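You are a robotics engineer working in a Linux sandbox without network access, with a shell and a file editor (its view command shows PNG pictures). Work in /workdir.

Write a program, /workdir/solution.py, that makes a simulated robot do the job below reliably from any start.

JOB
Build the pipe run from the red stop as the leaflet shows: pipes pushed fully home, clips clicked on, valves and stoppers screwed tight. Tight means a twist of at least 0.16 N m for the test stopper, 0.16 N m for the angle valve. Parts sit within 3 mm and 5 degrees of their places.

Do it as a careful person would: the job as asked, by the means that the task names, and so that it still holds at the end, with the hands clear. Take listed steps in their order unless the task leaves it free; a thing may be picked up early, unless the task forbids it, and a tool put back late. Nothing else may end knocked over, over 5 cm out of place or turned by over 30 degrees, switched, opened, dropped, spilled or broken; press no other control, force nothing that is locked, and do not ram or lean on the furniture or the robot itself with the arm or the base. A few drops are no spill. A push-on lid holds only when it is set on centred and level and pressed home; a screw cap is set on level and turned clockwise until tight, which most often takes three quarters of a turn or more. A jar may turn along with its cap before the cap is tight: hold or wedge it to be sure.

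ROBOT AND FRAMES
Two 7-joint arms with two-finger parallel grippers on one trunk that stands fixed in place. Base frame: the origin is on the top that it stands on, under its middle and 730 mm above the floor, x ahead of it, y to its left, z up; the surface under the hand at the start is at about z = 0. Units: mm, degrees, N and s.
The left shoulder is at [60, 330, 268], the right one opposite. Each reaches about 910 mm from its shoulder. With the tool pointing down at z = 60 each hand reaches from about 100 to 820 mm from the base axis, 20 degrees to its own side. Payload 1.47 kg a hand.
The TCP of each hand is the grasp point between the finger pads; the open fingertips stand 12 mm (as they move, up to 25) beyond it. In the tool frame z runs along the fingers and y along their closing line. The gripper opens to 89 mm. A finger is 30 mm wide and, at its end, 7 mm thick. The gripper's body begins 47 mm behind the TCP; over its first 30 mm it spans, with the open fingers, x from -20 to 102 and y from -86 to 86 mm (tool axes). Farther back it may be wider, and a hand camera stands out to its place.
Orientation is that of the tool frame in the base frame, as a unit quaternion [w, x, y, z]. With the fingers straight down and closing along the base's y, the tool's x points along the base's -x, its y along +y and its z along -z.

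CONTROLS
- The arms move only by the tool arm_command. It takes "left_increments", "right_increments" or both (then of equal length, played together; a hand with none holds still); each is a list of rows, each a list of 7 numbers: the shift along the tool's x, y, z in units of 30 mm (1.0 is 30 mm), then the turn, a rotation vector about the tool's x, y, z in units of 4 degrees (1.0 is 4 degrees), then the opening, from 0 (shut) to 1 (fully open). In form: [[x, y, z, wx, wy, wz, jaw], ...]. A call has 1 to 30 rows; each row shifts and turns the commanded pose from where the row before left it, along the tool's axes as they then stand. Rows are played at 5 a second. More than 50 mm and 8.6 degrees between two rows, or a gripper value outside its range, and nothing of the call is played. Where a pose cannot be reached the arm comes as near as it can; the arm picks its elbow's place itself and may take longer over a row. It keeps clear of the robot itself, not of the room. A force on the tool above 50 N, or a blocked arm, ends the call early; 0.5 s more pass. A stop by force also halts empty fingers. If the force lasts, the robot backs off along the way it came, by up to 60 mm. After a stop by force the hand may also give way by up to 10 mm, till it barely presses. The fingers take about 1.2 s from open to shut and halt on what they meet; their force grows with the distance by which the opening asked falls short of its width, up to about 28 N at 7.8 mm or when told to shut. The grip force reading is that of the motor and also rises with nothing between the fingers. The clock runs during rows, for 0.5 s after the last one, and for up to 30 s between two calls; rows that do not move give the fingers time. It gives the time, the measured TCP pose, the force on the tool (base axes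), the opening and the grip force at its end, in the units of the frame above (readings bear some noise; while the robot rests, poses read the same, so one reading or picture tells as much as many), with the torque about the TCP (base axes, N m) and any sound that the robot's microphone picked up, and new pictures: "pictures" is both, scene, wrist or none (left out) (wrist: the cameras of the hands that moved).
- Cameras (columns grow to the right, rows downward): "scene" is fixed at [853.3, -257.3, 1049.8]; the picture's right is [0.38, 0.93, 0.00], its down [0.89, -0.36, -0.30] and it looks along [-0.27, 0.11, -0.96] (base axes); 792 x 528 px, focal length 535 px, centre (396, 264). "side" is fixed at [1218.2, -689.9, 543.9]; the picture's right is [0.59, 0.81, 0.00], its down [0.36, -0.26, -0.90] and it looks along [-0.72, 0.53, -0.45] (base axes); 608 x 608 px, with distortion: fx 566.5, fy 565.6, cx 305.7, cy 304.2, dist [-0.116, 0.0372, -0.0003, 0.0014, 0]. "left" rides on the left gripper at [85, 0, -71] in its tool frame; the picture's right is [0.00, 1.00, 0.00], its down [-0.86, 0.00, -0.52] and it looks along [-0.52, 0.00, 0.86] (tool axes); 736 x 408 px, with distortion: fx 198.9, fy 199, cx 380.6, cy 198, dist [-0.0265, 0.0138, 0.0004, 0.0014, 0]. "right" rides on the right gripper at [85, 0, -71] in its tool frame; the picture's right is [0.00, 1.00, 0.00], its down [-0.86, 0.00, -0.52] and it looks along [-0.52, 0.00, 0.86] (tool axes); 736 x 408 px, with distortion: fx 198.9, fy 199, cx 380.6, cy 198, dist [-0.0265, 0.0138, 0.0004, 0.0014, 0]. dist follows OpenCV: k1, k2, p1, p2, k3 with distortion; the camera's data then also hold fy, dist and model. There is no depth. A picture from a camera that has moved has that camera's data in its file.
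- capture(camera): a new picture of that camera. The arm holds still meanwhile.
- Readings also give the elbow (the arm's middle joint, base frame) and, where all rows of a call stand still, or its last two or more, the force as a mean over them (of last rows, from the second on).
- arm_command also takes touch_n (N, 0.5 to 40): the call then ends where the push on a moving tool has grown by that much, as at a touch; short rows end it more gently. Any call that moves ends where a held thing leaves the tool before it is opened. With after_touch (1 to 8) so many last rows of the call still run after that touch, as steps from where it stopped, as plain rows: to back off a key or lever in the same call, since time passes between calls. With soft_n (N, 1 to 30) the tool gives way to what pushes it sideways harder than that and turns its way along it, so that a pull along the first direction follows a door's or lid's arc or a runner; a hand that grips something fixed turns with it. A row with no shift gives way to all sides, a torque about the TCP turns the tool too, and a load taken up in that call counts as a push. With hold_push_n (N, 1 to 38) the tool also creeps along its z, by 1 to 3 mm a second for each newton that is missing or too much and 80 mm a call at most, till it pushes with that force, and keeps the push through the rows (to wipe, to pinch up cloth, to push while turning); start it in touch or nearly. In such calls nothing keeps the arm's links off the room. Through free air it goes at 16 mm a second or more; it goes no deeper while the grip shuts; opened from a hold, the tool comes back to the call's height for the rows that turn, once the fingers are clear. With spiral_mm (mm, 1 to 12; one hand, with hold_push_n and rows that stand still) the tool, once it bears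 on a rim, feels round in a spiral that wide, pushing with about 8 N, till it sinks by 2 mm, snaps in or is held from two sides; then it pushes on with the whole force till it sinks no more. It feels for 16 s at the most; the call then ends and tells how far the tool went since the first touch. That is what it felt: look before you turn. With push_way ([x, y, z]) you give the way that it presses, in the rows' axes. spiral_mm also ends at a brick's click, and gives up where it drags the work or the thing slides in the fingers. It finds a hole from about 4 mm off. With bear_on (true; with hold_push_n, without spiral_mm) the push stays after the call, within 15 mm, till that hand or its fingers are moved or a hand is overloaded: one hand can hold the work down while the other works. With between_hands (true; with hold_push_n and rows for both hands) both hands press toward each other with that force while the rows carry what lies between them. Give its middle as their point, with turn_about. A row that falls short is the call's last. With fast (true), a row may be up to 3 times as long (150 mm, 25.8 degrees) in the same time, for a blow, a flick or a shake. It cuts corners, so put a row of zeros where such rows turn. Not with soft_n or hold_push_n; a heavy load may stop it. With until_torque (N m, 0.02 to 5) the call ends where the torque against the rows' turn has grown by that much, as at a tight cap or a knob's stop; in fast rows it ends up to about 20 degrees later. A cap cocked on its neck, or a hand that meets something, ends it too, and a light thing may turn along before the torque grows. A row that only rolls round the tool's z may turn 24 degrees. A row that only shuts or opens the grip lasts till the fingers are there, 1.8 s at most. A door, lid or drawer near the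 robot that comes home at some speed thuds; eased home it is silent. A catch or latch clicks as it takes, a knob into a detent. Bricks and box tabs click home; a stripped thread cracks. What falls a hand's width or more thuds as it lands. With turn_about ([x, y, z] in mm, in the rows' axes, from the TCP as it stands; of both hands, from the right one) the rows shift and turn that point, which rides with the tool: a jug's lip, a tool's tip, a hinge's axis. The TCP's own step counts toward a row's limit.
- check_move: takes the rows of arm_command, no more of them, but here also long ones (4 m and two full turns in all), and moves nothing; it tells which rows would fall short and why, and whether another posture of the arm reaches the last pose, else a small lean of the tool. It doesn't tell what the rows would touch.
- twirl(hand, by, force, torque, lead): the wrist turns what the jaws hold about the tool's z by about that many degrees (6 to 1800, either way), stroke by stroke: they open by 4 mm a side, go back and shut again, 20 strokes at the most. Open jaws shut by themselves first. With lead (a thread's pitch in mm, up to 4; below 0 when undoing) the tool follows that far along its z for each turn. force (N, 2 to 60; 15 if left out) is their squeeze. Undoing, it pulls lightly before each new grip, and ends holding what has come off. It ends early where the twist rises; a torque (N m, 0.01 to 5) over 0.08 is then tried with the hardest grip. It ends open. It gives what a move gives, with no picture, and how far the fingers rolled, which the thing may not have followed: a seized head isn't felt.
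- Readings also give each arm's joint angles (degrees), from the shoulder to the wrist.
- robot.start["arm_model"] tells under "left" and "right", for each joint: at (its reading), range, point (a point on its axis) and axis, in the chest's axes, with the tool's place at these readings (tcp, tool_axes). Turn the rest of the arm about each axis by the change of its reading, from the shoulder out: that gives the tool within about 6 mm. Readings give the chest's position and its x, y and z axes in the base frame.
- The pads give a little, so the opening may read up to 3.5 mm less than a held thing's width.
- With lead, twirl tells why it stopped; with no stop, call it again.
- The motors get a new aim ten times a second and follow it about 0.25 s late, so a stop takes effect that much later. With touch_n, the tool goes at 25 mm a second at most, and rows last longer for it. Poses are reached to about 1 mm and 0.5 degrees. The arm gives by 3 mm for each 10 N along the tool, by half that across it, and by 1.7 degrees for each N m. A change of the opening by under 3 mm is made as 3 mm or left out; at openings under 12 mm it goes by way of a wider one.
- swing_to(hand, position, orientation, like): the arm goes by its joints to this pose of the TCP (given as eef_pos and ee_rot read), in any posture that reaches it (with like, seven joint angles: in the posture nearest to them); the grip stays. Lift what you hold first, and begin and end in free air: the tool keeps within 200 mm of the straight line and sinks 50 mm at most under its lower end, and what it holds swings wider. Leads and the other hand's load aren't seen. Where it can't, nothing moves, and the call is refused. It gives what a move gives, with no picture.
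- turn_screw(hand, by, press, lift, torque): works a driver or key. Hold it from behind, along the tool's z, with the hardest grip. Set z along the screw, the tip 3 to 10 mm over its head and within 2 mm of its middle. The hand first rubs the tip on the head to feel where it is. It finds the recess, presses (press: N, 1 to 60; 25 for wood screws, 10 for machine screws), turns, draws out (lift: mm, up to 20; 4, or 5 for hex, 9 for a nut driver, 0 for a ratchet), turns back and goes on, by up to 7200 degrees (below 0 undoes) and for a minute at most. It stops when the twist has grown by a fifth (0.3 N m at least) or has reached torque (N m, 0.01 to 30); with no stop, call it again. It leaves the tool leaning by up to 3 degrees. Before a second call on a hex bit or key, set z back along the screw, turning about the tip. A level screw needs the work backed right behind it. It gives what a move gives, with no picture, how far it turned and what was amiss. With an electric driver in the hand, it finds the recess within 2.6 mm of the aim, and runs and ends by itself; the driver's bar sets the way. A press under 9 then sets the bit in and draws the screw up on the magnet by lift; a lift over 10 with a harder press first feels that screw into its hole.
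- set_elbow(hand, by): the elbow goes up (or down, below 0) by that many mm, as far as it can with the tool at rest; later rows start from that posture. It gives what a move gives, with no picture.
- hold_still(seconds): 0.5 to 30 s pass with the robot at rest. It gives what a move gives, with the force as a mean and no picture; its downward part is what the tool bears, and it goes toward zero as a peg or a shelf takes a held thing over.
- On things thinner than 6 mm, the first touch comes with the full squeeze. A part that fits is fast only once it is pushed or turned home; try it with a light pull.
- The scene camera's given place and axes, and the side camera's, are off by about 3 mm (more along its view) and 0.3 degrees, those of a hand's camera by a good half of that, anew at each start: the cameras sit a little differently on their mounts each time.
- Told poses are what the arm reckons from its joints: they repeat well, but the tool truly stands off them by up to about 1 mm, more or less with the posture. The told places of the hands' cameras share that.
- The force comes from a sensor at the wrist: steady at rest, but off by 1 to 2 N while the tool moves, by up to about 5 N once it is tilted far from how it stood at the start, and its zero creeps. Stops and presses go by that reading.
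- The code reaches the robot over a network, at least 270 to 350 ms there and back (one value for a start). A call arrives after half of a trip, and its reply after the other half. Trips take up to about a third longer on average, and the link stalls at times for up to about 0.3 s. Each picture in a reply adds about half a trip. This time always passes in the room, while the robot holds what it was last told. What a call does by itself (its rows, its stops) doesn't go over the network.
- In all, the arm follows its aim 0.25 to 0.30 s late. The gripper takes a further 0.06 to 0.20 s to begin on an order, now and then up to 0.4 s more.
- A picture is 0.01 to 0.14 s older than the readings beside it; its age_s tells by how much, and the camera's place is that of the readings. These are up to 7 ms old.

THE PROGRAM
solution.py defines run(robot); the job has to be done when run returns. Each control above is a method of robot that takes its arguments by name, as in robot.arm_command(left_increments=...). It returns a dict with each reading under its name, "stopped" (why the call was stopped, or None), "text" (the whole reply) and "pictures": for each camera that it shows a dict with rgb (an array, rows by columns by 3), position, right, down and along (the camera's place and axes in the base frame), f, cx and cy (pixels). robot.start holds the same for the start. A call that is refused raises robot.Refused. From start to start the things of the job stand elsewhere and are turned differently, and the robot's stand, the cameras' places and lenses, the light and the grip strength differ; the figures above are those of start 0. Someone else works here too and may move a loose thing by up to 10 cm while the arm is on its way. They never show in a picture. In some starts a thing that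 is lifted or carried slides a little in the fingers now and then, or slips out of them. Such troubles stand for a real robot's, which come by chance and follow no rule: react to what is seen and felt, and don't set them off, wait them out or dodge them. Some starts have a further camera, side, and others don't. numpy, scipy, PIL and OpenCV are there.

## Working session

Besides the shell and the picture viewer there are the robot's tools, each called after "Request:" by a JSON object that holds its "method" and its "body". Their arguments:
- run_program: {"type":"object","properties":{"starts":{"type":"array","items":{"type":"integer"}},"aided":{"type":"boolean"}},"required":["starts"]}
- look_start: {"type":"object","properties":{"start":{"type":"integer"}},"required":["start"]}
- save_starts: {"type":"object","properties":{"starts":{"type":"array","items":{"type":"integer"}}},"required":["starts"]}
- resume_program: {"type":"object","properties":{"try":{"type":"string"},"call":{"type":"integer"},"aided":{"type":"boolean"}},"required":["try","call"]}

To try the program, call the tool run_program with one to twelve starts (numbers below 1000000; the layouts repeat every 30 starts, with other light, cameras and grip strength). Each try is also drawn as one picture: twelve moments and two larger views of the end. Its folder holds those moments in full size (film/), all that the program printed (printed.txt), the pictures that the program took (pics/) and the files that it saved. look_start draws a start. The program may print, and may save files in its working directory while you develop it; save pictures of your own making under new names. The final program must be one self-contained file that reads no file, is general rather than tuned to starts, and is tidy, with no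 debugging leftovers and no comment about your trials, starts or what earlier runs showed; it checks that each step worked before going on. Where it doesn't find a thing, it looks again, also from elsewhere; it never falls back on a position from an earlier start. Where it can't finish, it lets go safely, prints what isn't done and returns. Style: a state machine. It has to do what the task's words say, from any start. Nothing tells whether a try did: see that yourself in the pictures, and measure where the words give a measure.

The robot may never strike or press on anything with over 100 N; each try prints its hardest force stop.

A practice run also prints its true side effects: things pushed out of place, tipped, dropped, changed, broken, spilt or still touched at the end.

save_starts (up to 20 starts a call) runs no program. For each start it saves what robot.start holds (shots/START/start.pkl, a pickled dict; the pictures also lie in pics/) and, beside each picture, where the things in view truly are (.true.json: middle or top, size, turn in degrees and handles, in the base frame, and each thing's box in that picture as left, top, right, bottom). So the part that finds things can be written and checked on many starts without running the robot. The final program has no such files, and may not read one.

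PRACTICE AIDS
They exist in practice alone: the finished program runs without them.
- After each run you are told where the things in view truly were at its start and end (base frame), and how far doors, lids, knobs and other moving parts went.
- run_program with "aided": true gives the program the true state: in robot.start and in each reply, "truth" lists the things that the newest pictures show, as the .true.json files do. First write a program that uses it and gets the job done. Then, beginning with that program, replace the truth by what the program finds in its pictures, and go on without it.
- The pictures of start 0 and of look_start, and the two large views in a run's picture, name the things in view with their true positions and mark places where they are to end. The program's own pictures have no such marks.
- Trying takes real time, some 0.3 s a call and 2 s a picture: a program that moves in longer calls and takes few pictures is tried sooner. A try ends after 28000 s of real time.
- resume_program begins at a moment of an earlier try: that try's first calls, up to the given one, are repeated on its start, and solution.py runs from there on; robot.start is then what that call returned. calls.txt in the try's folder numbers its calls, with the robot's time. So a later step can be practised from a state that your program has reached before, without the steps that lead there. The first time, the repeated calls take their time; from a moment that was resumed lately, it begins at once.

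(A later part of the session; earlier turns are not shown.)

View /tmp/a.png

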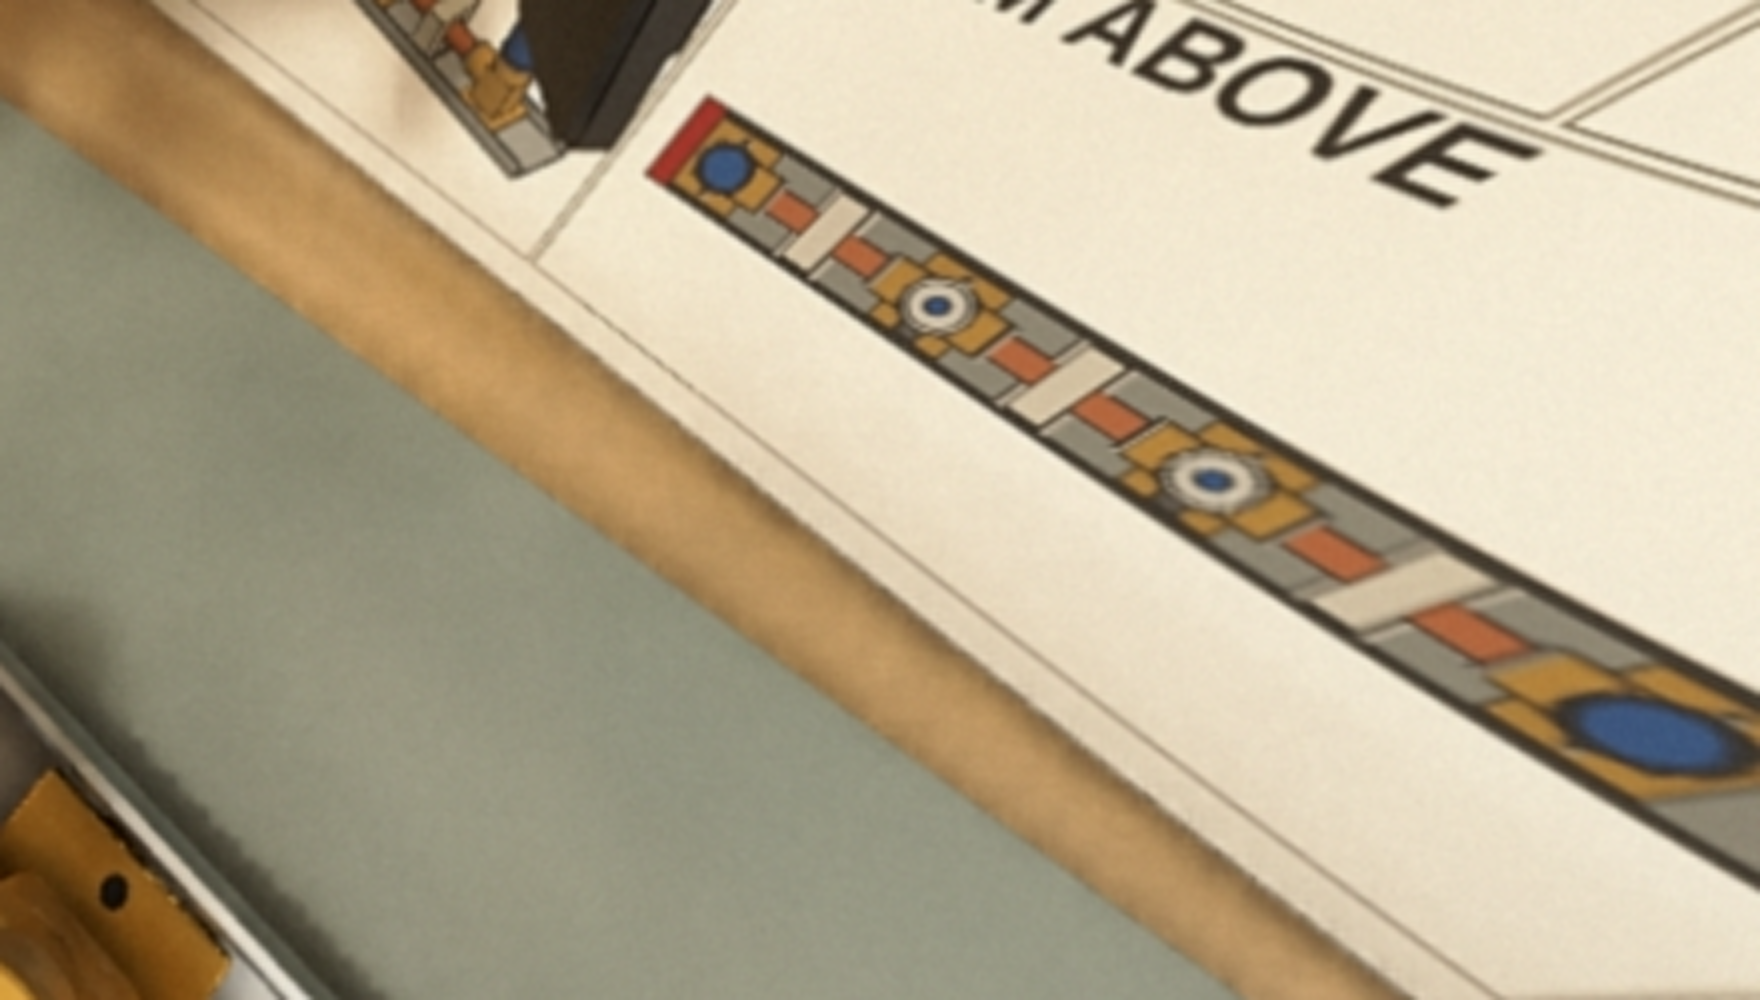

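```bash
cd /workdir; ls; wc -l src/*.py; sed -n 1,330p src/j_job.py
```

```text
__pycache__
dv.py
geo.py
layouts.pkl
leaflets.pkl
lib0.py
lib1.py
log.txt
mdl.py
mk
models0.py
pics
pr
rl.py
runs
shots
solution.py
src
src_030
src_037
src_039
src_040
src_042
src_043
src_044
start0
truthlib.py
v
vlib.py
   337 src/a_base.py
    85 src/b_shapes.py
    45 src/c_models.py
   122 src/d_vision.py
    30 src/dev.py
    96 src/e_survey.py
   107 src/f_kinds.py
   156 src/g_world.py
   134 src/h_planner.py
    80 src/i_hand.py
   644 src/j_job.py
    24 src/t_clip.py
    32 src/t_collect.py
    25 src/t_push.py
     8 src/t_valve.py
  1925 total


# ---------------------------------------------------------------------- job

@dataclass(eq=False)
class Station:
    """A step of the leaflet: a part of a kind goes to a place on the rail."""
    name: str
    kind: Kind
    place: np.ndarray
    entry: float = 0.0          # how far beyond its place it is set down, to be pushed toward the red stop
    base: "Station" = None      # what it is pushed or screwed into
    part: Part = None
    upsets: int = 0
    plans: int = 0
    pressed: bool = False       # whether it has had the firm push that ends all doubt

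    def hopeless(self):
        return self.upsets >= MOST_UPSETS or self.plans >= MOST_PLANS


def leaflet_steps():
    fittings = [Station(f"{kind.name} {number}", kind, shift(x, 0, RAIL_FLOOR) @ spin(Z, turn), entry)
                for kind, number, x, turn, entry
                in zip((ELBOW, TEE, TEE, ELBOW), (1, 1, 2, 2), STATIONS, (0, 0, 0, 180), (12, 22.5, 22.5, 22.5))]
    steps = fittings[:1]
    for k in range(3):
        steps += [Station(f"pipe {k + 1}", PIPE, shift(STATIONS[k] + 60, 0, PIPE_HEIGHT), 21.5, fittings[k]), fittings[k + 1]]
    steps += [Station(f"clip {k + 1}", CLIP, shift(x, 0, RAIL_FLOOR)) for k, x in enumerate(SEATS)]
    steps += [Station(f"{kind.name} on {fittings[k].name}", kind, fittings[k].place @ SCREW_SEAT, 0, fittings[k])
              for kind, k in ((VALVE, 1), (VALVE, 2), (STOPPER, 0), (STOPPER, 3))]
    return steps + [Station("closing up the run", None, fittings[3].place, 0, fittings[3])]


SCREW_SEAT = shift(z=RING_TOP - THREAD)
VIEWS = np.array([shift(-75, 70), shift(-25, 0), shift(-75, -70)])
STOP_PLAY = 0.5     # the first elbow is left so far from the red stop; the first pipe's push closes the gap
RUN_PLAY = 0.8      # how much longer the run is at ease than when it is pressed against the red stop
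RUN_UP = 11.5       # how far behind the last elbow's body the leaning fingers are set down
SIDESTEP = 60
TEETERING, SAFE_FOOTING = 4, 120        # distances behind the board's front edge
SLIDE_FIT, CLOSE_UP, PUSH_FIT, FIRM_PUSH, HOLD_DOWN, LEVEL, CLICK_FIT = 4, 9, 27, 38, 28, 15, 38      # the most force for each
TIGHT = 0.28        # N m
MOST_UPSETS, MOST_PLANS = 10, 30
MOST_UPSETS = 7  #DEV

State = Enum("State", "SURVEY SECURE FIND PLAN DISLODGE PICK CARRY SET_DOWN DRIVE VERIFY CLOSE_UP RECOVER END")


class Job:
    """The state machine. Each state is a method that does its step, checks it and returns the next state."""

    def __init__(self, robot):
        readings = dict(robot.start)
        self.robot, self.hands = robot, [Hand(robot, name, readings) for name in ("left", "right")]
        self.world, self.stations, self.random = World(), leaflet_steps(), np.random.default_rng(0)
        self.todo = list(self.stations)
        self.hand = self.hands[0]       # the hand at work
        self.part = None                # the part being worked on
        self.hop = None                 # the carry under way
        self.held = None                # the part's pose in the tool's frame while the hand holds it
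        self.taken_at = None            # the tool's pose where it took the part
        self.misses = 0                 # how often the held part has landed too high
        self.vain_surveys = 0

    def run(self):
        state = State.SURVEY
        while state is not State.END:
            note(state.name, self.station.name)  #DEV
            try:
                state = getattr(self, state.name.lower())()
            except (Setback, self.robot.Refused) as trouble:
                print(f"{self.station.name}: {trouble}")
                note('SETBACK', trouble)  #DEV
                self.station.upsets += 1
                state = State.RECOVER if self.station.upsets < MOST_UPSETS + 3 else State.END
        print("Not done: " + ", ".join(station.name for station in self.todo) if self.todo else "The pipe run is built.")

    # Helpers

    @property
    def station(self):
        return (self.todo or self.stations[-1:])[0]

    def luck(self, shape):
        """Noise for the choices, which grows with upsets and detours so that a failed way is not simply repeated."""
        return self.random.random(shape) * min(self.station.upsets + self.station.plans // 5, 3)

    def goal(self, station):
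        """Where a step's part is to end; what goes into a fitting follows that fitting."""
        if station.kind.screws:
            return station.base.part.pose @ SCREW_SEAT
        return moved(self.world.rail @ station.place, self.along() * (self.creep(station.base) if station.base else 0))

    def creep(self, station):
        """How far a fitted part stands beyond its place, along the rail."""
        return (station.part.pose - self.world.rail @ station.place)[:3, 3] @ self.along()

    def short_by(self, pose):
        """How far a part at this pose still has to go toward the red stop."""
        return (pose - self.goal(self.station))[:3, 3] @ self.along()

    def along(self):
        return self.world.rail[:3, 0]

    def planner(self, part):
        mine = part.kind is self.station.kind
        return Planner(self.hands, self.world.terrain(part), self.world.bench, part.kind,
                       self.goal(self.station) if mine else part.pose, self.along() * self.station.entry, self.luck)

    def helper(self):
        return next(hand for hand in self.hands if hand is not self.hand)

    def use(self, hand):
        """Puts a hand to work, with the other one out of its way."""
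        self.hand = hand
        if not self.helper().parked:
            self.helper().park(self.world.terrain())
        return hand

    def view(self, place):
        """Three close pictures of a place from different sides."""
        terrain, options = self.world.terrain(), []
        for hand, turn in product(self.hands, range(-140, 141, 20)):
            views = placed(spin(Z, bearing(place - hand.shoulder) + turn) @ DOWN, (*place[:2], 88)) @ VIEWS
            rise = max(0, 12 - clearance(terrain, views, hand_points(FULL_GAP, 0)))
            views = shift(z=rise) @ views
            cost = rise / 10 + abs(turn) / 50 + 30 * np.exp(-hand.ease(views).min() / 6) - place[1] * hand.side / 100
            options.append((cost + 2 * hand.parked + self.luck(()), hand, views))
        _, hand, views = min(options, key=lambda option: option[0])
        self.use(hand)
        pictures = []
        for view in views:
            hand.travel(terrain, view)
            pictures.append(hand.look())
        return pictures

    def examine(self, part):
        """Looks closely at a loose part, and at its neighbours if they show. Tells whether it is there."""
        pictures = self.view(part.place)
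        self.world.align(pictures, part.place)
        for picture, other in product(pictures, self.world.parts):
            picture.cover(other.prisms() if other is not part and (other.fitted or other.fresh) else [])
        if not self.world.recognise(part, pictures):
            part.kind, part.doubt = None, 2
            return False
        for other in self.world.loose():
            if not other.fresh and other.distance(part.place) < 100 and other in self.world.parts:
                self.world.recognise(other, pictures, thorough=False)
        return True

    def fingertip_pose(self, hand, terrain, places):
        """The best pose for touching one of the places from above with shut fingers; each place comes with a cost."""
        tools = every([shift(*place[:3]) for place in places], shift(z=fingertip(0)) @ ROUND @ DOWN)
        costs = strain(terrain, hand, shift(z=3) @ tools, np.zeros(len(tools)))[0] + np.repeat(places[:, 3], len(ROUND))
        costs += np.abs(hand.posture(tools)[:, 6]) / 100
        return costs.min(), tools[costs.argmin()]

    def touch(self, hand, terrain, tool, coming_from=0 * X, beyond=4):
        """Sets the shut fingers on a top where the tool pose says that it is. Tells whether it is there."""
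        hand.grip(0)
        hover = moved(tool, Z * max(15, 12 - clearance(terrain, tool, hand.outline())))
        hand.travel(terrain, moved(hover, coming_from))
        hand.move(hover, step=15, rest=1)
        height = hand.lower(tool, beyond)
        if height > 3.5:
            raise Setback("the fingertips met something on the way down")
        return height > -3.5

    def engaged(self, pose):
        """Whether a part at this pose is lined up with its place and only needs driving home."""
        station = self.station
        for twin in self.goal(station) @ turns(Z, station.kind.twins):
            error = inv(twin) @ pose
            x, y, z = (pose - twin)[:3, 3] @ self.world.rail[:3, :3]
            upright = angle_between(error[:3, 2], Z) < 8 or station.kind is PIPE
            if upright and (station.kind.screws or angle_between(error[:3, 0], X) < 8):
                if station.entry:
                    return -5 < x < station.entry - 5.5 and abs(y) < 5 and -5 < z < (8 if station.kind is PIPE and x < 12 else 5)
                return np.hypot(x, y) < 2.5 and z < (7.5 if station.kind.screws else 3.5)
        return False

    # States

    def survey(self):
        """Finds the bench and the loose parts, roughly, with the scene camera."""
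        world = self.world
        for hand in self.hands:
            hand.park(Terrain([]) if world.bench is None else world.terrain())
        picture = Picture(self.robot.capture(camera="scene")["pictures"]["scene"])
        seen, first = find_bench(picture), world.bench is None
        if first:
            world.bench = placed(spin(Z, bearing(seen[:3, 0])), (*seen[:2, 3], 0))
            world.rail, world.leaflet = world.bench @ RAIL_ON_BENCH, find_leaflet(picture, seen)
            for hand in self.hands if world.leaflet is not None else ():
                hand.hurdle = world.bench @ world.leaflet @ LEAFLET_TOP
            place = apply(world.rail, X * STATIONS[0])
            pictures = self.view(place)
            world.align(pictures, place, spans=range(-12, 13, 6))
            note('  bench', world.bench[:3, 3].round(1), turn_of(world.bench).round(2), 'rail', world.rail[:3, 3].round(1), turn_of(world.rail).round(2), support(RAIL, world.rail, pictures))  #DEV
            if support(RAIL, world.rail, pictures)[0] < 0.3:
                self.hand.park(world.terrain())
                world.bench = None
                raise Setback("the rail was not found")
        world.parts = [part for part in world.parts if part.kind or part.doubt == 2 and self.vain_surveys < 2]
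        for part in world.parts:
            part.fresh = False
        wanted = [station.kind.material for station in self.todo if station.kind]
        world.add_spots(world.spots(picture, seen), wanted)
        if self.vain_surveys:
            for x in (-300, -100, 100, 300):
                hand = self.use(max(self.hands, key=lambda hand: hand.side * apply(world.bench, X * x)[1]))
                place = apply(world.bench, np.array([x, -30, 260]))
                hand.travel(world.terrain(), placed(spin(Z, bearing(place - hand.shoulder)) @ DOWN, place))
                world.add_spots(world.spots(hand.look(), world.bench), [])
        note('  parts', ' '.join('%s%s(%d %d)' % (p.material[:2], '?' * p.doubt, *p.place[:2]) for p in world.parts if not p.fitted))  #DEV
        return State.SECURE

    def secure(self):
        """Brings in a part that teeters on the board's front edge, from where the work could shake it off the table."""
        world = self.world
        for part in sorted(world.loose(), key=world.footing):
            suspect = world.footing(part) < (TEETERING if part.kind else TEETERING + 12) and part in world.parts
            if suspect and self.examine(part) and world.footing(part) < TEETERING:
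                self.part, self.hop = part, self.planner(part).aside(part.pose, part.place)
                note('  securing', part.kind.name, self.hop and (self.hop.cost, self.hop.grasp['width'], self.hop.target[:3, 3]))  #DEV
                if self.hop:
                    return State.PICK
        return State.FIND

    def find(self):
        """Takes the parts in the order in which they lie; looks closely at the next and at what is near it or its place."""
        kind = self.station.kind
        if self.station.hopeless():
            return State.RECOVER
        if kind is None:
            return State.CLOSE_UP
        goal = self.goal(self.station)[:3, 3]
        choice = [part for part in self.world.parts if part.material == kind.material and not part.fitted and part.doubt < 2
                  and (part.kind in (None, kind) or self.vain_surveys and not part.fresh)]
        if not choice:
            self.vain_surveys += 1
            raise Setback(f"no {kind.name} was found")
        self.part = min(choice, key=lambda part: (part is not self.part, part.doubt, part.place @ self.along()))
        likely = not self.part.doubt
        if not self.examine(self.part):
            return State.SURVEY if likely else State.FIND
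        if self.part.kind is not kind:
            return State.FIND
        for other in self.world.loose():
            if not other.fresh and min(other.distance(self.part.place), other.distance(goal)) < 85 and other in self.world.parts:
                self.examine(other)
        self.vain_surveys = 0
        return State.PLAN

    def plan(self):
        """Chooses the next carry: for the part itself, or for a neighbour that is in the way."""
        part, goal = self.part, self.goal(self.station)
        self.station.plans += 1
        if self.engaged(part.pose) and not (part.kind.screws or part.kind is PIPE and self.station.pressed):
            return State.DRIVE
        others = [other for other in self.world.loose() if other is not part and other.kind]
        path = apply(np.array([goal, moved(goal, self.along() * self.station.entry)]), part.kind.shape.points)
        free = Terrain([prism for other in others for prism in other.prisms()]).above(path, 4).min() > 0
        self.hop = self.planner(part).plan(part.pose) if free else None
        near = [(other.distance(place), other, place) for other in others for place in (part.place, goal[:3, 3])[1 - free:]]
        for distance, other, place in sorted(near, key=lambda entry: entry[0]):
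            if not self.hop and distance < 110 and (other.fresh or self.examine(other)):
                self.part, self.hop = other, self.planner(other).aside(other.pose, place)
        if not self.hop and free:
            self.part, self.hop = part, self.planner(part).aside(part.pose, part.place)
        if not self.hop:
            self.part = part if free or not others else min(others, key=lambda other: other.distance(goal[:3, 3]))
            return State.DISLODGE
        note('  hop', self.part.kind.name, self.hop.arm.name, 'cost %.1f final %s width %.0f' % (self.hop.cost, self.hop.final, self.hop.grasp['width']), 'lean %.0f -> %.0f' % tuple(angle_between((p @ self.hop.grasp['pose'])[:3, 2], -Z) for p in (self.part.pose, self.hop.target)), self.hop.grasp['pose'][:3, 3].round(), 'to', self.hop.target[:3, 3].round())  #DEV
        return State.PICK

    def dislodge(self):
        """Slides a part that offers no grasp a little way toward open ground, with the side of the shut fingers."""
        part, terrain, others = self.part, self.world.terrain(), self.world.terrain(self.part)
        points, options = apply(part.pose, part.kind.shape.points), []
        for hand, turn, across, up in product(self.hands, ROUND, CROSSWISE, (-4, 2)):
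            way = turn[:3, 0]
            behind = part.place + way * ((points - part.place) @ way).min() + Z * (up + fingertip(0))
            tools = np.array([placed(turn @ across @ DOWN, behind + way * far) for far in (-22, -8, 6, 20)])
            cost = strain(terrain, hand, tools[:1], np.zeros(1))[0][0] + strain(others, hand, tools, np.zeros(4))[0].max()
            cost += sum(max(0, -others.above(points + way * far)) for far in (10, 20, 30)) + up / 3
            x, y, _ = apply(inv(self.world.bench), part.place + 30 * way)
            options.append((cost + max(abs(x) - 480, abs(y) - 160, 0) / 3 + self.luck(()), hand, tools[0], way))
        cost, hand, tool, way = min(options, key=lambda option: option[0])
        if np.isinf(cost):
            raise Setback(f"the {part.kind.name} can be neither grasped nor pushed")
        self.touch(self.use(hand), terrain, tool, beyond=0)
        hand.feel(42 * way, 6, 3)
        note('  dislodged', hand.name, 'cost %.1f' % cost, way.round(1), (hand.pose() - tool)[:3, 3].round(1), hand.load().round(1))  #DEV
        hand.nudge(-5 * way)
        hand.withdraw(terrain)
        part.put(moved(part.pose, 20 * way))
        return State.FIND

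    def pick(self):
        """Checks from above that the part is still there, and takes it."""
        part, grasp, hand = self.part, self.hop.grasp, self.use(self.hop.arm)
        shape, width, terrain = part.kind.shape, grasp["width"], self.world.terrain()
        tool = part.pose @ grasp["pose"]
        leeway = strain(self.world.terrain(part), hand, tool[None], width[None])[1][0]
        rise = Z * max(15, 12 - clearance(terrain, tool, hand_points(width, (FULL_GAP - width) / 2)))
        hand.travel(terrain, moved(tool, rise))
        pictures = [hand.look()]
        before = part.pose  #DEV
        self.world.align(pictures, part.place)
        note('  part moved', (part.pose - before)[:3, 3].round(1))  #DEV
        pose = refine(shape, part.pose, pictures, (1.5, 1.5, 0.3, 0, 0, 2), shift(*part.place))
        note('  hover plain %.2f' % (support(shape, pose, pictures)[0] / part.kind.plain), (pose - part.pose)[:3, 3].round(1), 'leeway', leeway, versus(part.kind, pose))  #DEV
        if support(shape, pose, pictures)[0] < 0.33 * part.kind.plain:
            raise Setback(f"the {part.kind.name} is no longer where it was")
        part.put(pose)
        tool = pose @ grasp["pose"]
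        hand.grip(width + 2 * leeway)
        hand.move(moved(tool, rise))
        if hand.lower(tool) > 2.5:
            raise Setback("the fingers met something on the way down")
        held = inv(hand.pose()) @ pose
        held[1, 3] = inv(grasp["pose"])[1, 3]
        hand.grip(0)
        note('  gap', hand.gap(), hand.load().round(1), hand.read('grasp_force'))  #DEV
        if not -5 < hand.gap() - width < 3:
            hand.grip(width + 2 * leeway)
            raise Setback(f"the fingers did not shut on the {part.kind.name} as planned")
        self.held, self.taken_at, self.misses = held, tool, 0
```

```bash
cd /workdir; sed -n 330,700p src/j_job.py
```

```text
        self.held, self.taken_at, self.misses = held, tool, 0
        if self.hop.final and self.engaged(pose):
            return State.DRIVE
        if self.world.footing(part) < SAFE_FOOTING - 20:
            self.draw_in()
        return State.CARRY

    def draw_in(self):
        """Brings the held part in from the front edge before it is lifted high, so that it could not fall off the table."""
        hand, terrain = self.hand, self.world.terrain(self.part)
        inward = self.world.bench[:3, 1] * (SAFE_FOOTING - self.world.footing(self.part))
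        points = np.vstack([hand.outline(), apply(self.held, self.part.kind.shape.points)])
        for rise, share in sorted(product(range(10, 50, 4), (1, 0.6)), key=lambda option: option[0] - 30 * option[1]):
            path = np.array([moved(hand.pose(), Z * rise + inward * far) for far in np.linspace(0, share, 25)])
            if terrain.above(apply(path, points), 4).min() > 5 and hand.ease(path).min() > 0:
                hand.nudge(Z * rise, step=15)
                hand.feel(inward * share, 6, 5)
                note('  drawn in', rise, (inward * share).round(), (hand.pose() - path[-1])[:3, 3].round(1))  #DEV
                return

    def carry(self):
        """Brings the part over its target and measures both."""
        part, hop, hand = self.part, self.hop, self.hand
        terrain = self.world.terrain(part)
        for _ in range(3):
            tool, load = self.set_in_pose() @ inv(self.held), apply(self.held, part.kind.shape.points)
            rise = max(12 - clearance(terrain, tool, np.vstack([hand.outline(), load])), 25 - terrain.above(apply(tool, load), 8))
            hand.travel(terrain, moved(tool, Z * rise), load)
            picture = hand.look()
            if hand.gap() < hop.grasp["width"] / 2:
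                raise Setback(f"the {part.kind.name} has slipped out")
            self.held, slid = self.find_in_hand(picture)
            if not slid:
                break
            if self.taken_at is None:
                hop.target = tool @ self.held
            elif not self.can_set_down(terrain):
                raise Setback(f"the {part.kind.name} slid too far in the fingers")
        picture.cover(part.kind.shape.at(hand.pose() @ self.held))
        bench, goal = self.world.bench, self.goal(self.station)
        self.world.align([picture], hop.target[:3, 3])
        if hop.final and part.kind.screws:
            self.measure(self.station.base.part, [picture])
        before = hop.target  #DEV
        hop.target = self.goal(self.station) @ inv(goal) @ hop.target if hop.final else self.world.bench @ inv(bench) @ hop.target
        note('  target moved', (hop.target - before)[:3, 3].round(1))  #DEV
        return State.SET_DOWN

    def set_in_pose(self):
        return moved(self.hop.target, self.along() * self.station.entry * self.hop.final)

    def can_set_down(self, terrain):
        tools = shift(z=1.5) @ np.array([self.set_in_pose(), self.hop.target]) @ inv(self.held)
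        axial = angle_between(self.held[:3, 2], -Z) < 4 and np.hypot(*self.held[:2, 3]) < 3
        return (np.isfinite(strain(terrain, self.hand, tools, np.full(2, self.hop.grasp["width"]))[0]).all()
                and (axial or not (self.hop.final and self.part.kind.screws)))

    def find_in_hand(self, picture):
        """The held part's pose in the tool's frame, and whether it has slid from where it was."""
        shape, tool = self.part.kind.shape, self.hand.pose()
        pads = tool @ shift(z=fingertip(self.hand.gap()) - 9)
        twists = turns(Z, range(-12, 13, 4) if self.part.kind in (ELBOW, TEE) else [0])     # they are held by a round neck
        firm = locate(shape, tool @ self.held @ twists, [picture], (0.6, 0.4, 0.6, 0.7, 1, 1), pads)
        plumb = pads @ spin(Y, angle_about(pads[:3, 1], pads[:3, 2], -Z))
        starts = [plumb @ shift(z=sag) @ spin(Y, turn) @ inv(plumb) @ firm for sag, turn in product((0, 4, 8), range(-24, 25, 8))]
        slid = locate(shape, starts, [picture], (0.8, 0.4, 3, 0.7, 8, 1), plumb)
        evidence, rival = (support(shape, pose, [picture])[1] for pose in (firm, slid))
        a, b = (support(shape, pose, [picture])[0] for pose in (firm, slid))  #DEV
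        for tag, pose, sh, ev in ('firm', firm, a, evidence), ('slid', slid, b, rival):  #DEV
            d = inv(pads) @ pose @ inv(tool @ self.held) @ pads  #DEV
            note('  in hand', tag, 'plain %.2f ev %.0f' % (sh / self.part.kind.plain, ev), d[:3, 3].round(1), turn_of(d).round(1), versus(self.part.kind, pose))  #DEV
        has_slid = rival > (evidence + 15 if self.misses and self.part.kind is not PIPE else 1.25 * evidence + 35)
        return inv(tool) @ (slid if has_slid else firm), has_slid

    def measure(self, part, pictures, shifts=(0, -2.5, 2.5, 5)):
        """Follows a fitting that may have crept along the rail."""
        starts = [moved(part.pose, self.along() * x) for x in shifts]
        part.put(locate(part.kind.shape, starts, pictures, (2, 1, 0.2, 0, 0, 1)))
        note('  measure', part.kind.name, (inv(self.world.rail) @ part.pose)[:3, 3].round(1), versus(part.kind, part.pose))  #DEV

    def set_down(self):
        """Lowers the part by touch and lets go unless it is to be driven home; if it lands too high, it is measured anew."""
        part, hop, hand = self.part, self.hop, self.hand
        tool = self.set_in_pose() @ inv(self.held)
        hand.move(moved(placed(tool, hand.aim[:3, 3]), (tool - hand.pose())[:3, 3] * (1, 1, 0)))
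        if part.kind is PIPE:       # it lands off its middle, and would pivot under a firmer touch
            hand.lower(moved(tool, 3.5 * Z))
            hand.push(moved(tool, -6 * Z), -Z, 1.2)
        else:
            hand.lower(tool, beyond=6)
        note('  landed %.1f' % (hand.pose() - tool)[2, 3], hand.load().round(1), (hand.pose() - tool)[:2, 3].round(1))  #DEV
        if part.kind.screws and hop.target[2, 2] > 0.9 and self.taken_at is not None:
            down = self.find_hole(tool)
        else:
            down = (hand.pose() - tool)[2, 3] < (4.8 if hop.final and part.kind is CLIP else 3.5 if hop.final else 8)
        if not down and self.taken_at is not None:
            self.misses += 1
            if self.misses > 2:
                raise Setback(f"the {part.kind.name} did not sink into its place")
            return State.CARRY
        hand.relax()
        part.put(hand.pose() @ self.held)
        if hop.final and part.kind is not CLIP:
            return State.DRIVE
        self.let_go()
        return State.DRIVE if hop.final else State.FIND

    def find_hole(self, tool):
        """Tells whether the held part's thread stands in its hole, after feeling round for it if it is on the rim."""
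        hand = self.hand
        for felt_round in (False, True):
            height = (hand.pose() - tool)[2, 3]
            if height < THREAD - 2.4 or height < THREAD + 3 and hand.hemmed_in(self.world.rail[:3, 1]):
                return True
            if felt_round or height > THREAD + 6:
                return False
            hand.play([], rest=3, hold_push_n=6, spiral_mm=5, push_way=(-hand.pose()[2, :3]).tolist())
            note('  spiral', (hand.pose() - tool)[:3, 3].round(1), hand.load().round(1))  #DEV
            hand.aim = hand.pose()
            hand.relax()

    def let_go(self):
        hand, part = self.hand, self.part
        part.put(hand.pose() @ self.held)
        leeway = strain(self.world.terrain(part), hand, moved(hand.pose(), Z)[None], self.hop.grasp["width"][None])[1][0]
        self.held, part.fresh = None, False
        hand.grip(hand.gap() + 2 + 2 * leeway)
        hand.withdraw(self.world.terrain())

    def drive(self):
        """Pushes, clicks or screws the part home."""
        station = self.station
        if station.kind is CLIP:
            self.press_on(apply(self.goal(station), Z * CLIP_TOP), CLICK_FIT)
        elif station.kind.screws:
            self.screw_in()
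        elif self.held is None:
            self.press_home()
        elif station.kind is PIPE:
            self.hold_down(station.base.part)
            self.push_home(PUSH_FIT, beyond=10, tries=3)
            self.hand.press(SLIDE_FIT)      # lays the pipe level on its seat
            note('  levelled', self.hand.pose()[:3, 3], self.hand.load().round(1))  #DEV
            self.hand.relax()
            self.stand_back()
            self.let_go()
        else:
            self.push_home(SLIDE_FIT, beyond=-STOP_PLAY if station is self.stations[0] else 4, tries=8)
            self.let_go()
        return State.VERIFY

    def push_home(self, force, beyond, tries):
        """Pushes the held part toward the red stop, at most so far beyond its place; feels about if it catches on a rim."""
        hand, along = self.hand, self.along()
        home = self.hop.target @ inv(self.held)
        home[2, 3] = hand.pose()[2, 3]
        for y, z in [(0, 0), (1.5, 0), (-1.5, 0), (0, 2.5), (2, 2.5), (-2, 2.5), (3, 0), (-3, 0)][:tries]:
            aim = moved(home, self.world.rail[:3, :3] @ (-beyond, y, z))
            hand.settle(aim[:3, 3] + along * ((hand.pose() - aim)[:3, 3] @ along + 2.5 * bool(y or z)))
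            hand.push(aim, -along, force)
            note('  pushed to', ((hand.pose() - home)[:3, 3] @ self.world.rail[:3, :3]).round(1), hand.load().round(1), (y, z))  #DEV
            hand.relax()
            note('  relaxed', ((hand.pose() - home)[:3, 3] @ self.world.rail[:3, :3]).round(1), hand.load().round(1), self.helper().load().round(1))  #DEV
            if (hand.pose() - home)[:3, 3] @ along < 9:
                break

    def press_home(self):
        """Levels a part that has stopped short in the run, and pushes it on."""
        station, part = self.station, self.part
        if part.kind is not PIPE and (part.pose - self.goal(station))[2, 3] > 1.5:
            self.press_on(apply(part.pose, Z * RING_TOP), LEVEL)
        last = next((step.part for step in reversed(self.stations) if step.part and step.kind in (ELBOW, TEE)), None)
        self.push_from_behind(part, self.short_by(part.pose) + 15, FIRM_PUSH if last else SLIDE_FIT, held_down=last)
        station.pressed = True

    def push_from_behind(self, part, stroke, force, lean=0, held_down=None):
        """Pushes a part in the run toward the red stop with the edge of the shut fingers, up to a stroke or a force."""
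        rail, along, terrain = self.world.rail, self.along(), self.world.terrain()
        hand = self.use(max(self.hands, key=lambda hand: hand.side * along[1]))
        back = apply(inv(rail) @ part.pose, part.kind.shape.points)[:, 0].max()
        tools = rail @ shift(back + 19, 0, PIPE_HEIGHT - 5) @ spin(Y, lean) @ shift(z=fingertip(0)) @ LENGTHWISE @ DOWN
        tool = tools[hand.ease(tools).argmax()]
        self.touch(hand, terrain, tool, beyond=0)
        if held_down:
            self.hold_down(held_down)
        hand.push(moved(tool, -along * stroke), -along, force)
        note('  pushed from behind', ((hand.pose() - tool)[:3, 3] @ rail[:3, :3]).round(1), hand.load().round(1))  #DEV
        hand.relax(resting=0)
        hand.nudge(3 * along)
        self.stand_back()
        hand.withdraw(terrain)

    def hold_down(self, fitting):
        """Presses on a fitting with the other hand's shut fingers, so that neither it tips nor the board slides."""
        helper = self.helper()
        tip = placed(self.world.rail, apply(fitting.pose, Z * RING_TOP)) @ shift(6, 0, 2.8) @ spin(Y, -45)
        tools = tip @ CROSSWISE @ DOWN @ shift(z=-fingertip(0))
        if not self.touch(helper, self.world.terrain(self.part), tools[helper.ease(tools).argmax()], -SIDESTEP * self.along()):
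            raise Setback(f"the {fitting.kind.name} could not be held down")
        helper.press(HOLD_DOWN)
        note('  holding', helper.pose()[:3, 3], helper.load().round(1))  #DEV

    def stand_back(self):
        """Takes the other hand out of the way."""
        helper, terrain = self.helper(), self.world.terrain(self.part)
        if not helper.parked:
            helper.relax(resting=0)
            helper.nudge(20 * Z, step=10)
            helper.nudge(SIDESTEP * helper.side * Y)
            helper.withdraw(terrain)
            helper.park(terrain)

    def press_on(self, top, force):
        terrain = self.world.terrain()
        options = [(*self.fingertip_pose(hand, terrain, np.array([[*top, hand.parked]])), hand) for hand in self.hands]
        _, tool, hand = min(options, key=lambda option: option[0])
        self.touch(self.use(hand), terrain, tool)
        snaps = hand.snaps  #DEV
        hand.press(force)
        note('  pressed %.1f' % (hand.pose() - tool)[2, 3], hand.load().round(1), 'snaps', hand.snaps - snaps)  #DEV
        hand.withdraw(terrain)

    def screw_in(self):
        hand = self.hand
        hand.press(2)
        for _ in range(4):
            reply = hand.call("twirl", hand=hand.name, by=1500, force=15, torque=TIGHT, lead=1.8)
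            note('  twirl', extras(reply), hand.pose()[:3, 3].round(1))  #DEV
            if reply["stopped"]:
                break
        hand.aim, hand.opening = hand.pose(), hand.gap()
        note('  creep %.1f' % ((hand.pose() - self.world.rail @ self.station.place)[:3, 3] @ self.along()))  #DEV
        self.part.put(self.goal(self.station))
        self.held = None
        hand.withdraw(self.world.terrain())
        if "torque" not in (reply["stopped"] or ""):
            raise Setback(f"the {self.part.kind.name} did not come tight")

    def verify(self):
        """Measures the part against its place; one that is not home is taken up again."""
        station, part, world = self.station, self.part, self.world
        shape, place = part.kind.shape, self.goal(station)[:3, 3] + self.along() * 22 * (part.kind is PIPE)
        pictures = self.view(place)
        world.align(pictures, place)
        if station.base:
            self.measure(station.base.part, pictures)
        if part.kind is PIPE:
            for picture in pictures:
                picture.cover(station.base.part.prisms())
        goal = self.goal(station)
        if station.entry:
            skews = [shift(-47) @ spin((0, *skew)) @ shift(47) for skew in product((0, -2.5), (0, -2.5, 2.5))]
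            starts = every([moved(goal, self.along() * x) for x in range(-3, 25, 3)], skews if part.kind is PIPE else skews[:1])
        else:
            starts = every([moved(goal, Z * z) for z in (0, 3, 6)], turns(Z, range(0, 360, 30) if part.kind is VALVE else [0]))
        pose = locate(shape, starts, pictures, (3, 3, 3, 3, 3, 5))
        x, y, z = (pose - goal)[:3, 3] @ world.rail[:3, :3]
        plain = support(shape, pose, pictures)[0] / part.kind.plain
        note('  verify plain %.2f' % plain, np.round((x, y, z), 1), turn_of(inv(goal) @ pose).round(1), versus(part.kind, pose))  #DEV
        if plain < (0.65 if part.kind is PIPE else 0.45):
            raise Setback(f"the {part.kind.name} is not at its place")
        part.put(pose)
        short = station.entry and x > (2.6 if station.pressed else 1.4)
        if short or abs(y) > 3 or z > (2.5 if part.kind is PIPE or part.kind.screws else 1.5) or not self.engaged(pose):
            if station.entry and self.engaged(pose) and not station.pressed:
                return State.DRIVE
            raise Setback(f"the {part.kind.name} is not home")
        station.part, part.fitted, self.part = part, True, None
        if part.kind in (ELBOW, TEE):
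            part.put(part.kind.squared(pose))
        self.todo.remove(station)
        return State.FIND

    def close_up(self):
        """Screwing can draw the fittings apart along the rail; if it has, pushes the run back against the red stop."""
        last = self.station.base
        for allowed, force in ((2, CLOSE_UP), (2.5, LEVEL), (4, None)):
            pictures = self.view(last.part.place)
            self.world.align(pictures, last.part.place)
            self.measure(last.part, pictures, np.arange(-7.5, 6, 2.5))
            note('  creep of the run %.1f' % self.creep(last))  #DEV
            if self.creep(last) < allowed:
                self.todo.remove(self.station)
                break
            if force:
                self.push_from_behind(last.part, RUN_UP + self.creep(last) - RUN_PLAY, force, lean=20)
        self.hand.park(self.world.terrain())
        return State.END

    def recover(self):
        """Gets the hands free after an upset. A part that is still held goes back to where it was taken."""
        hand, world = self.hand, self.world
        if self.held is not None:
            hand.aim = hand.pose()
            self.stand_back()
            hand.grip(0)
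            if hand.gap() < 5:
                self.held = None
            elif self.engaged(hand.pose() @ self.held):
                self.let_go()
            elif self.taken_at is not None:
                self.hop, self.taken_at = replace(self.hop, target=self.taken_at @ self.held, final=False), None
                return State.CARRY
            else:
                hand.lower(moved(hand.pose(), -150 * Z))
                self.let_go()
        for hand in self.hands:
            if not hand.parked and world.bench is not None:
                hand.withdraw(world.terrain())
                hand.park(world.terrain())
        return State.END if self.station.hopeless() else State.SURVEY


def run(robot):
    Job(robot).run()
```

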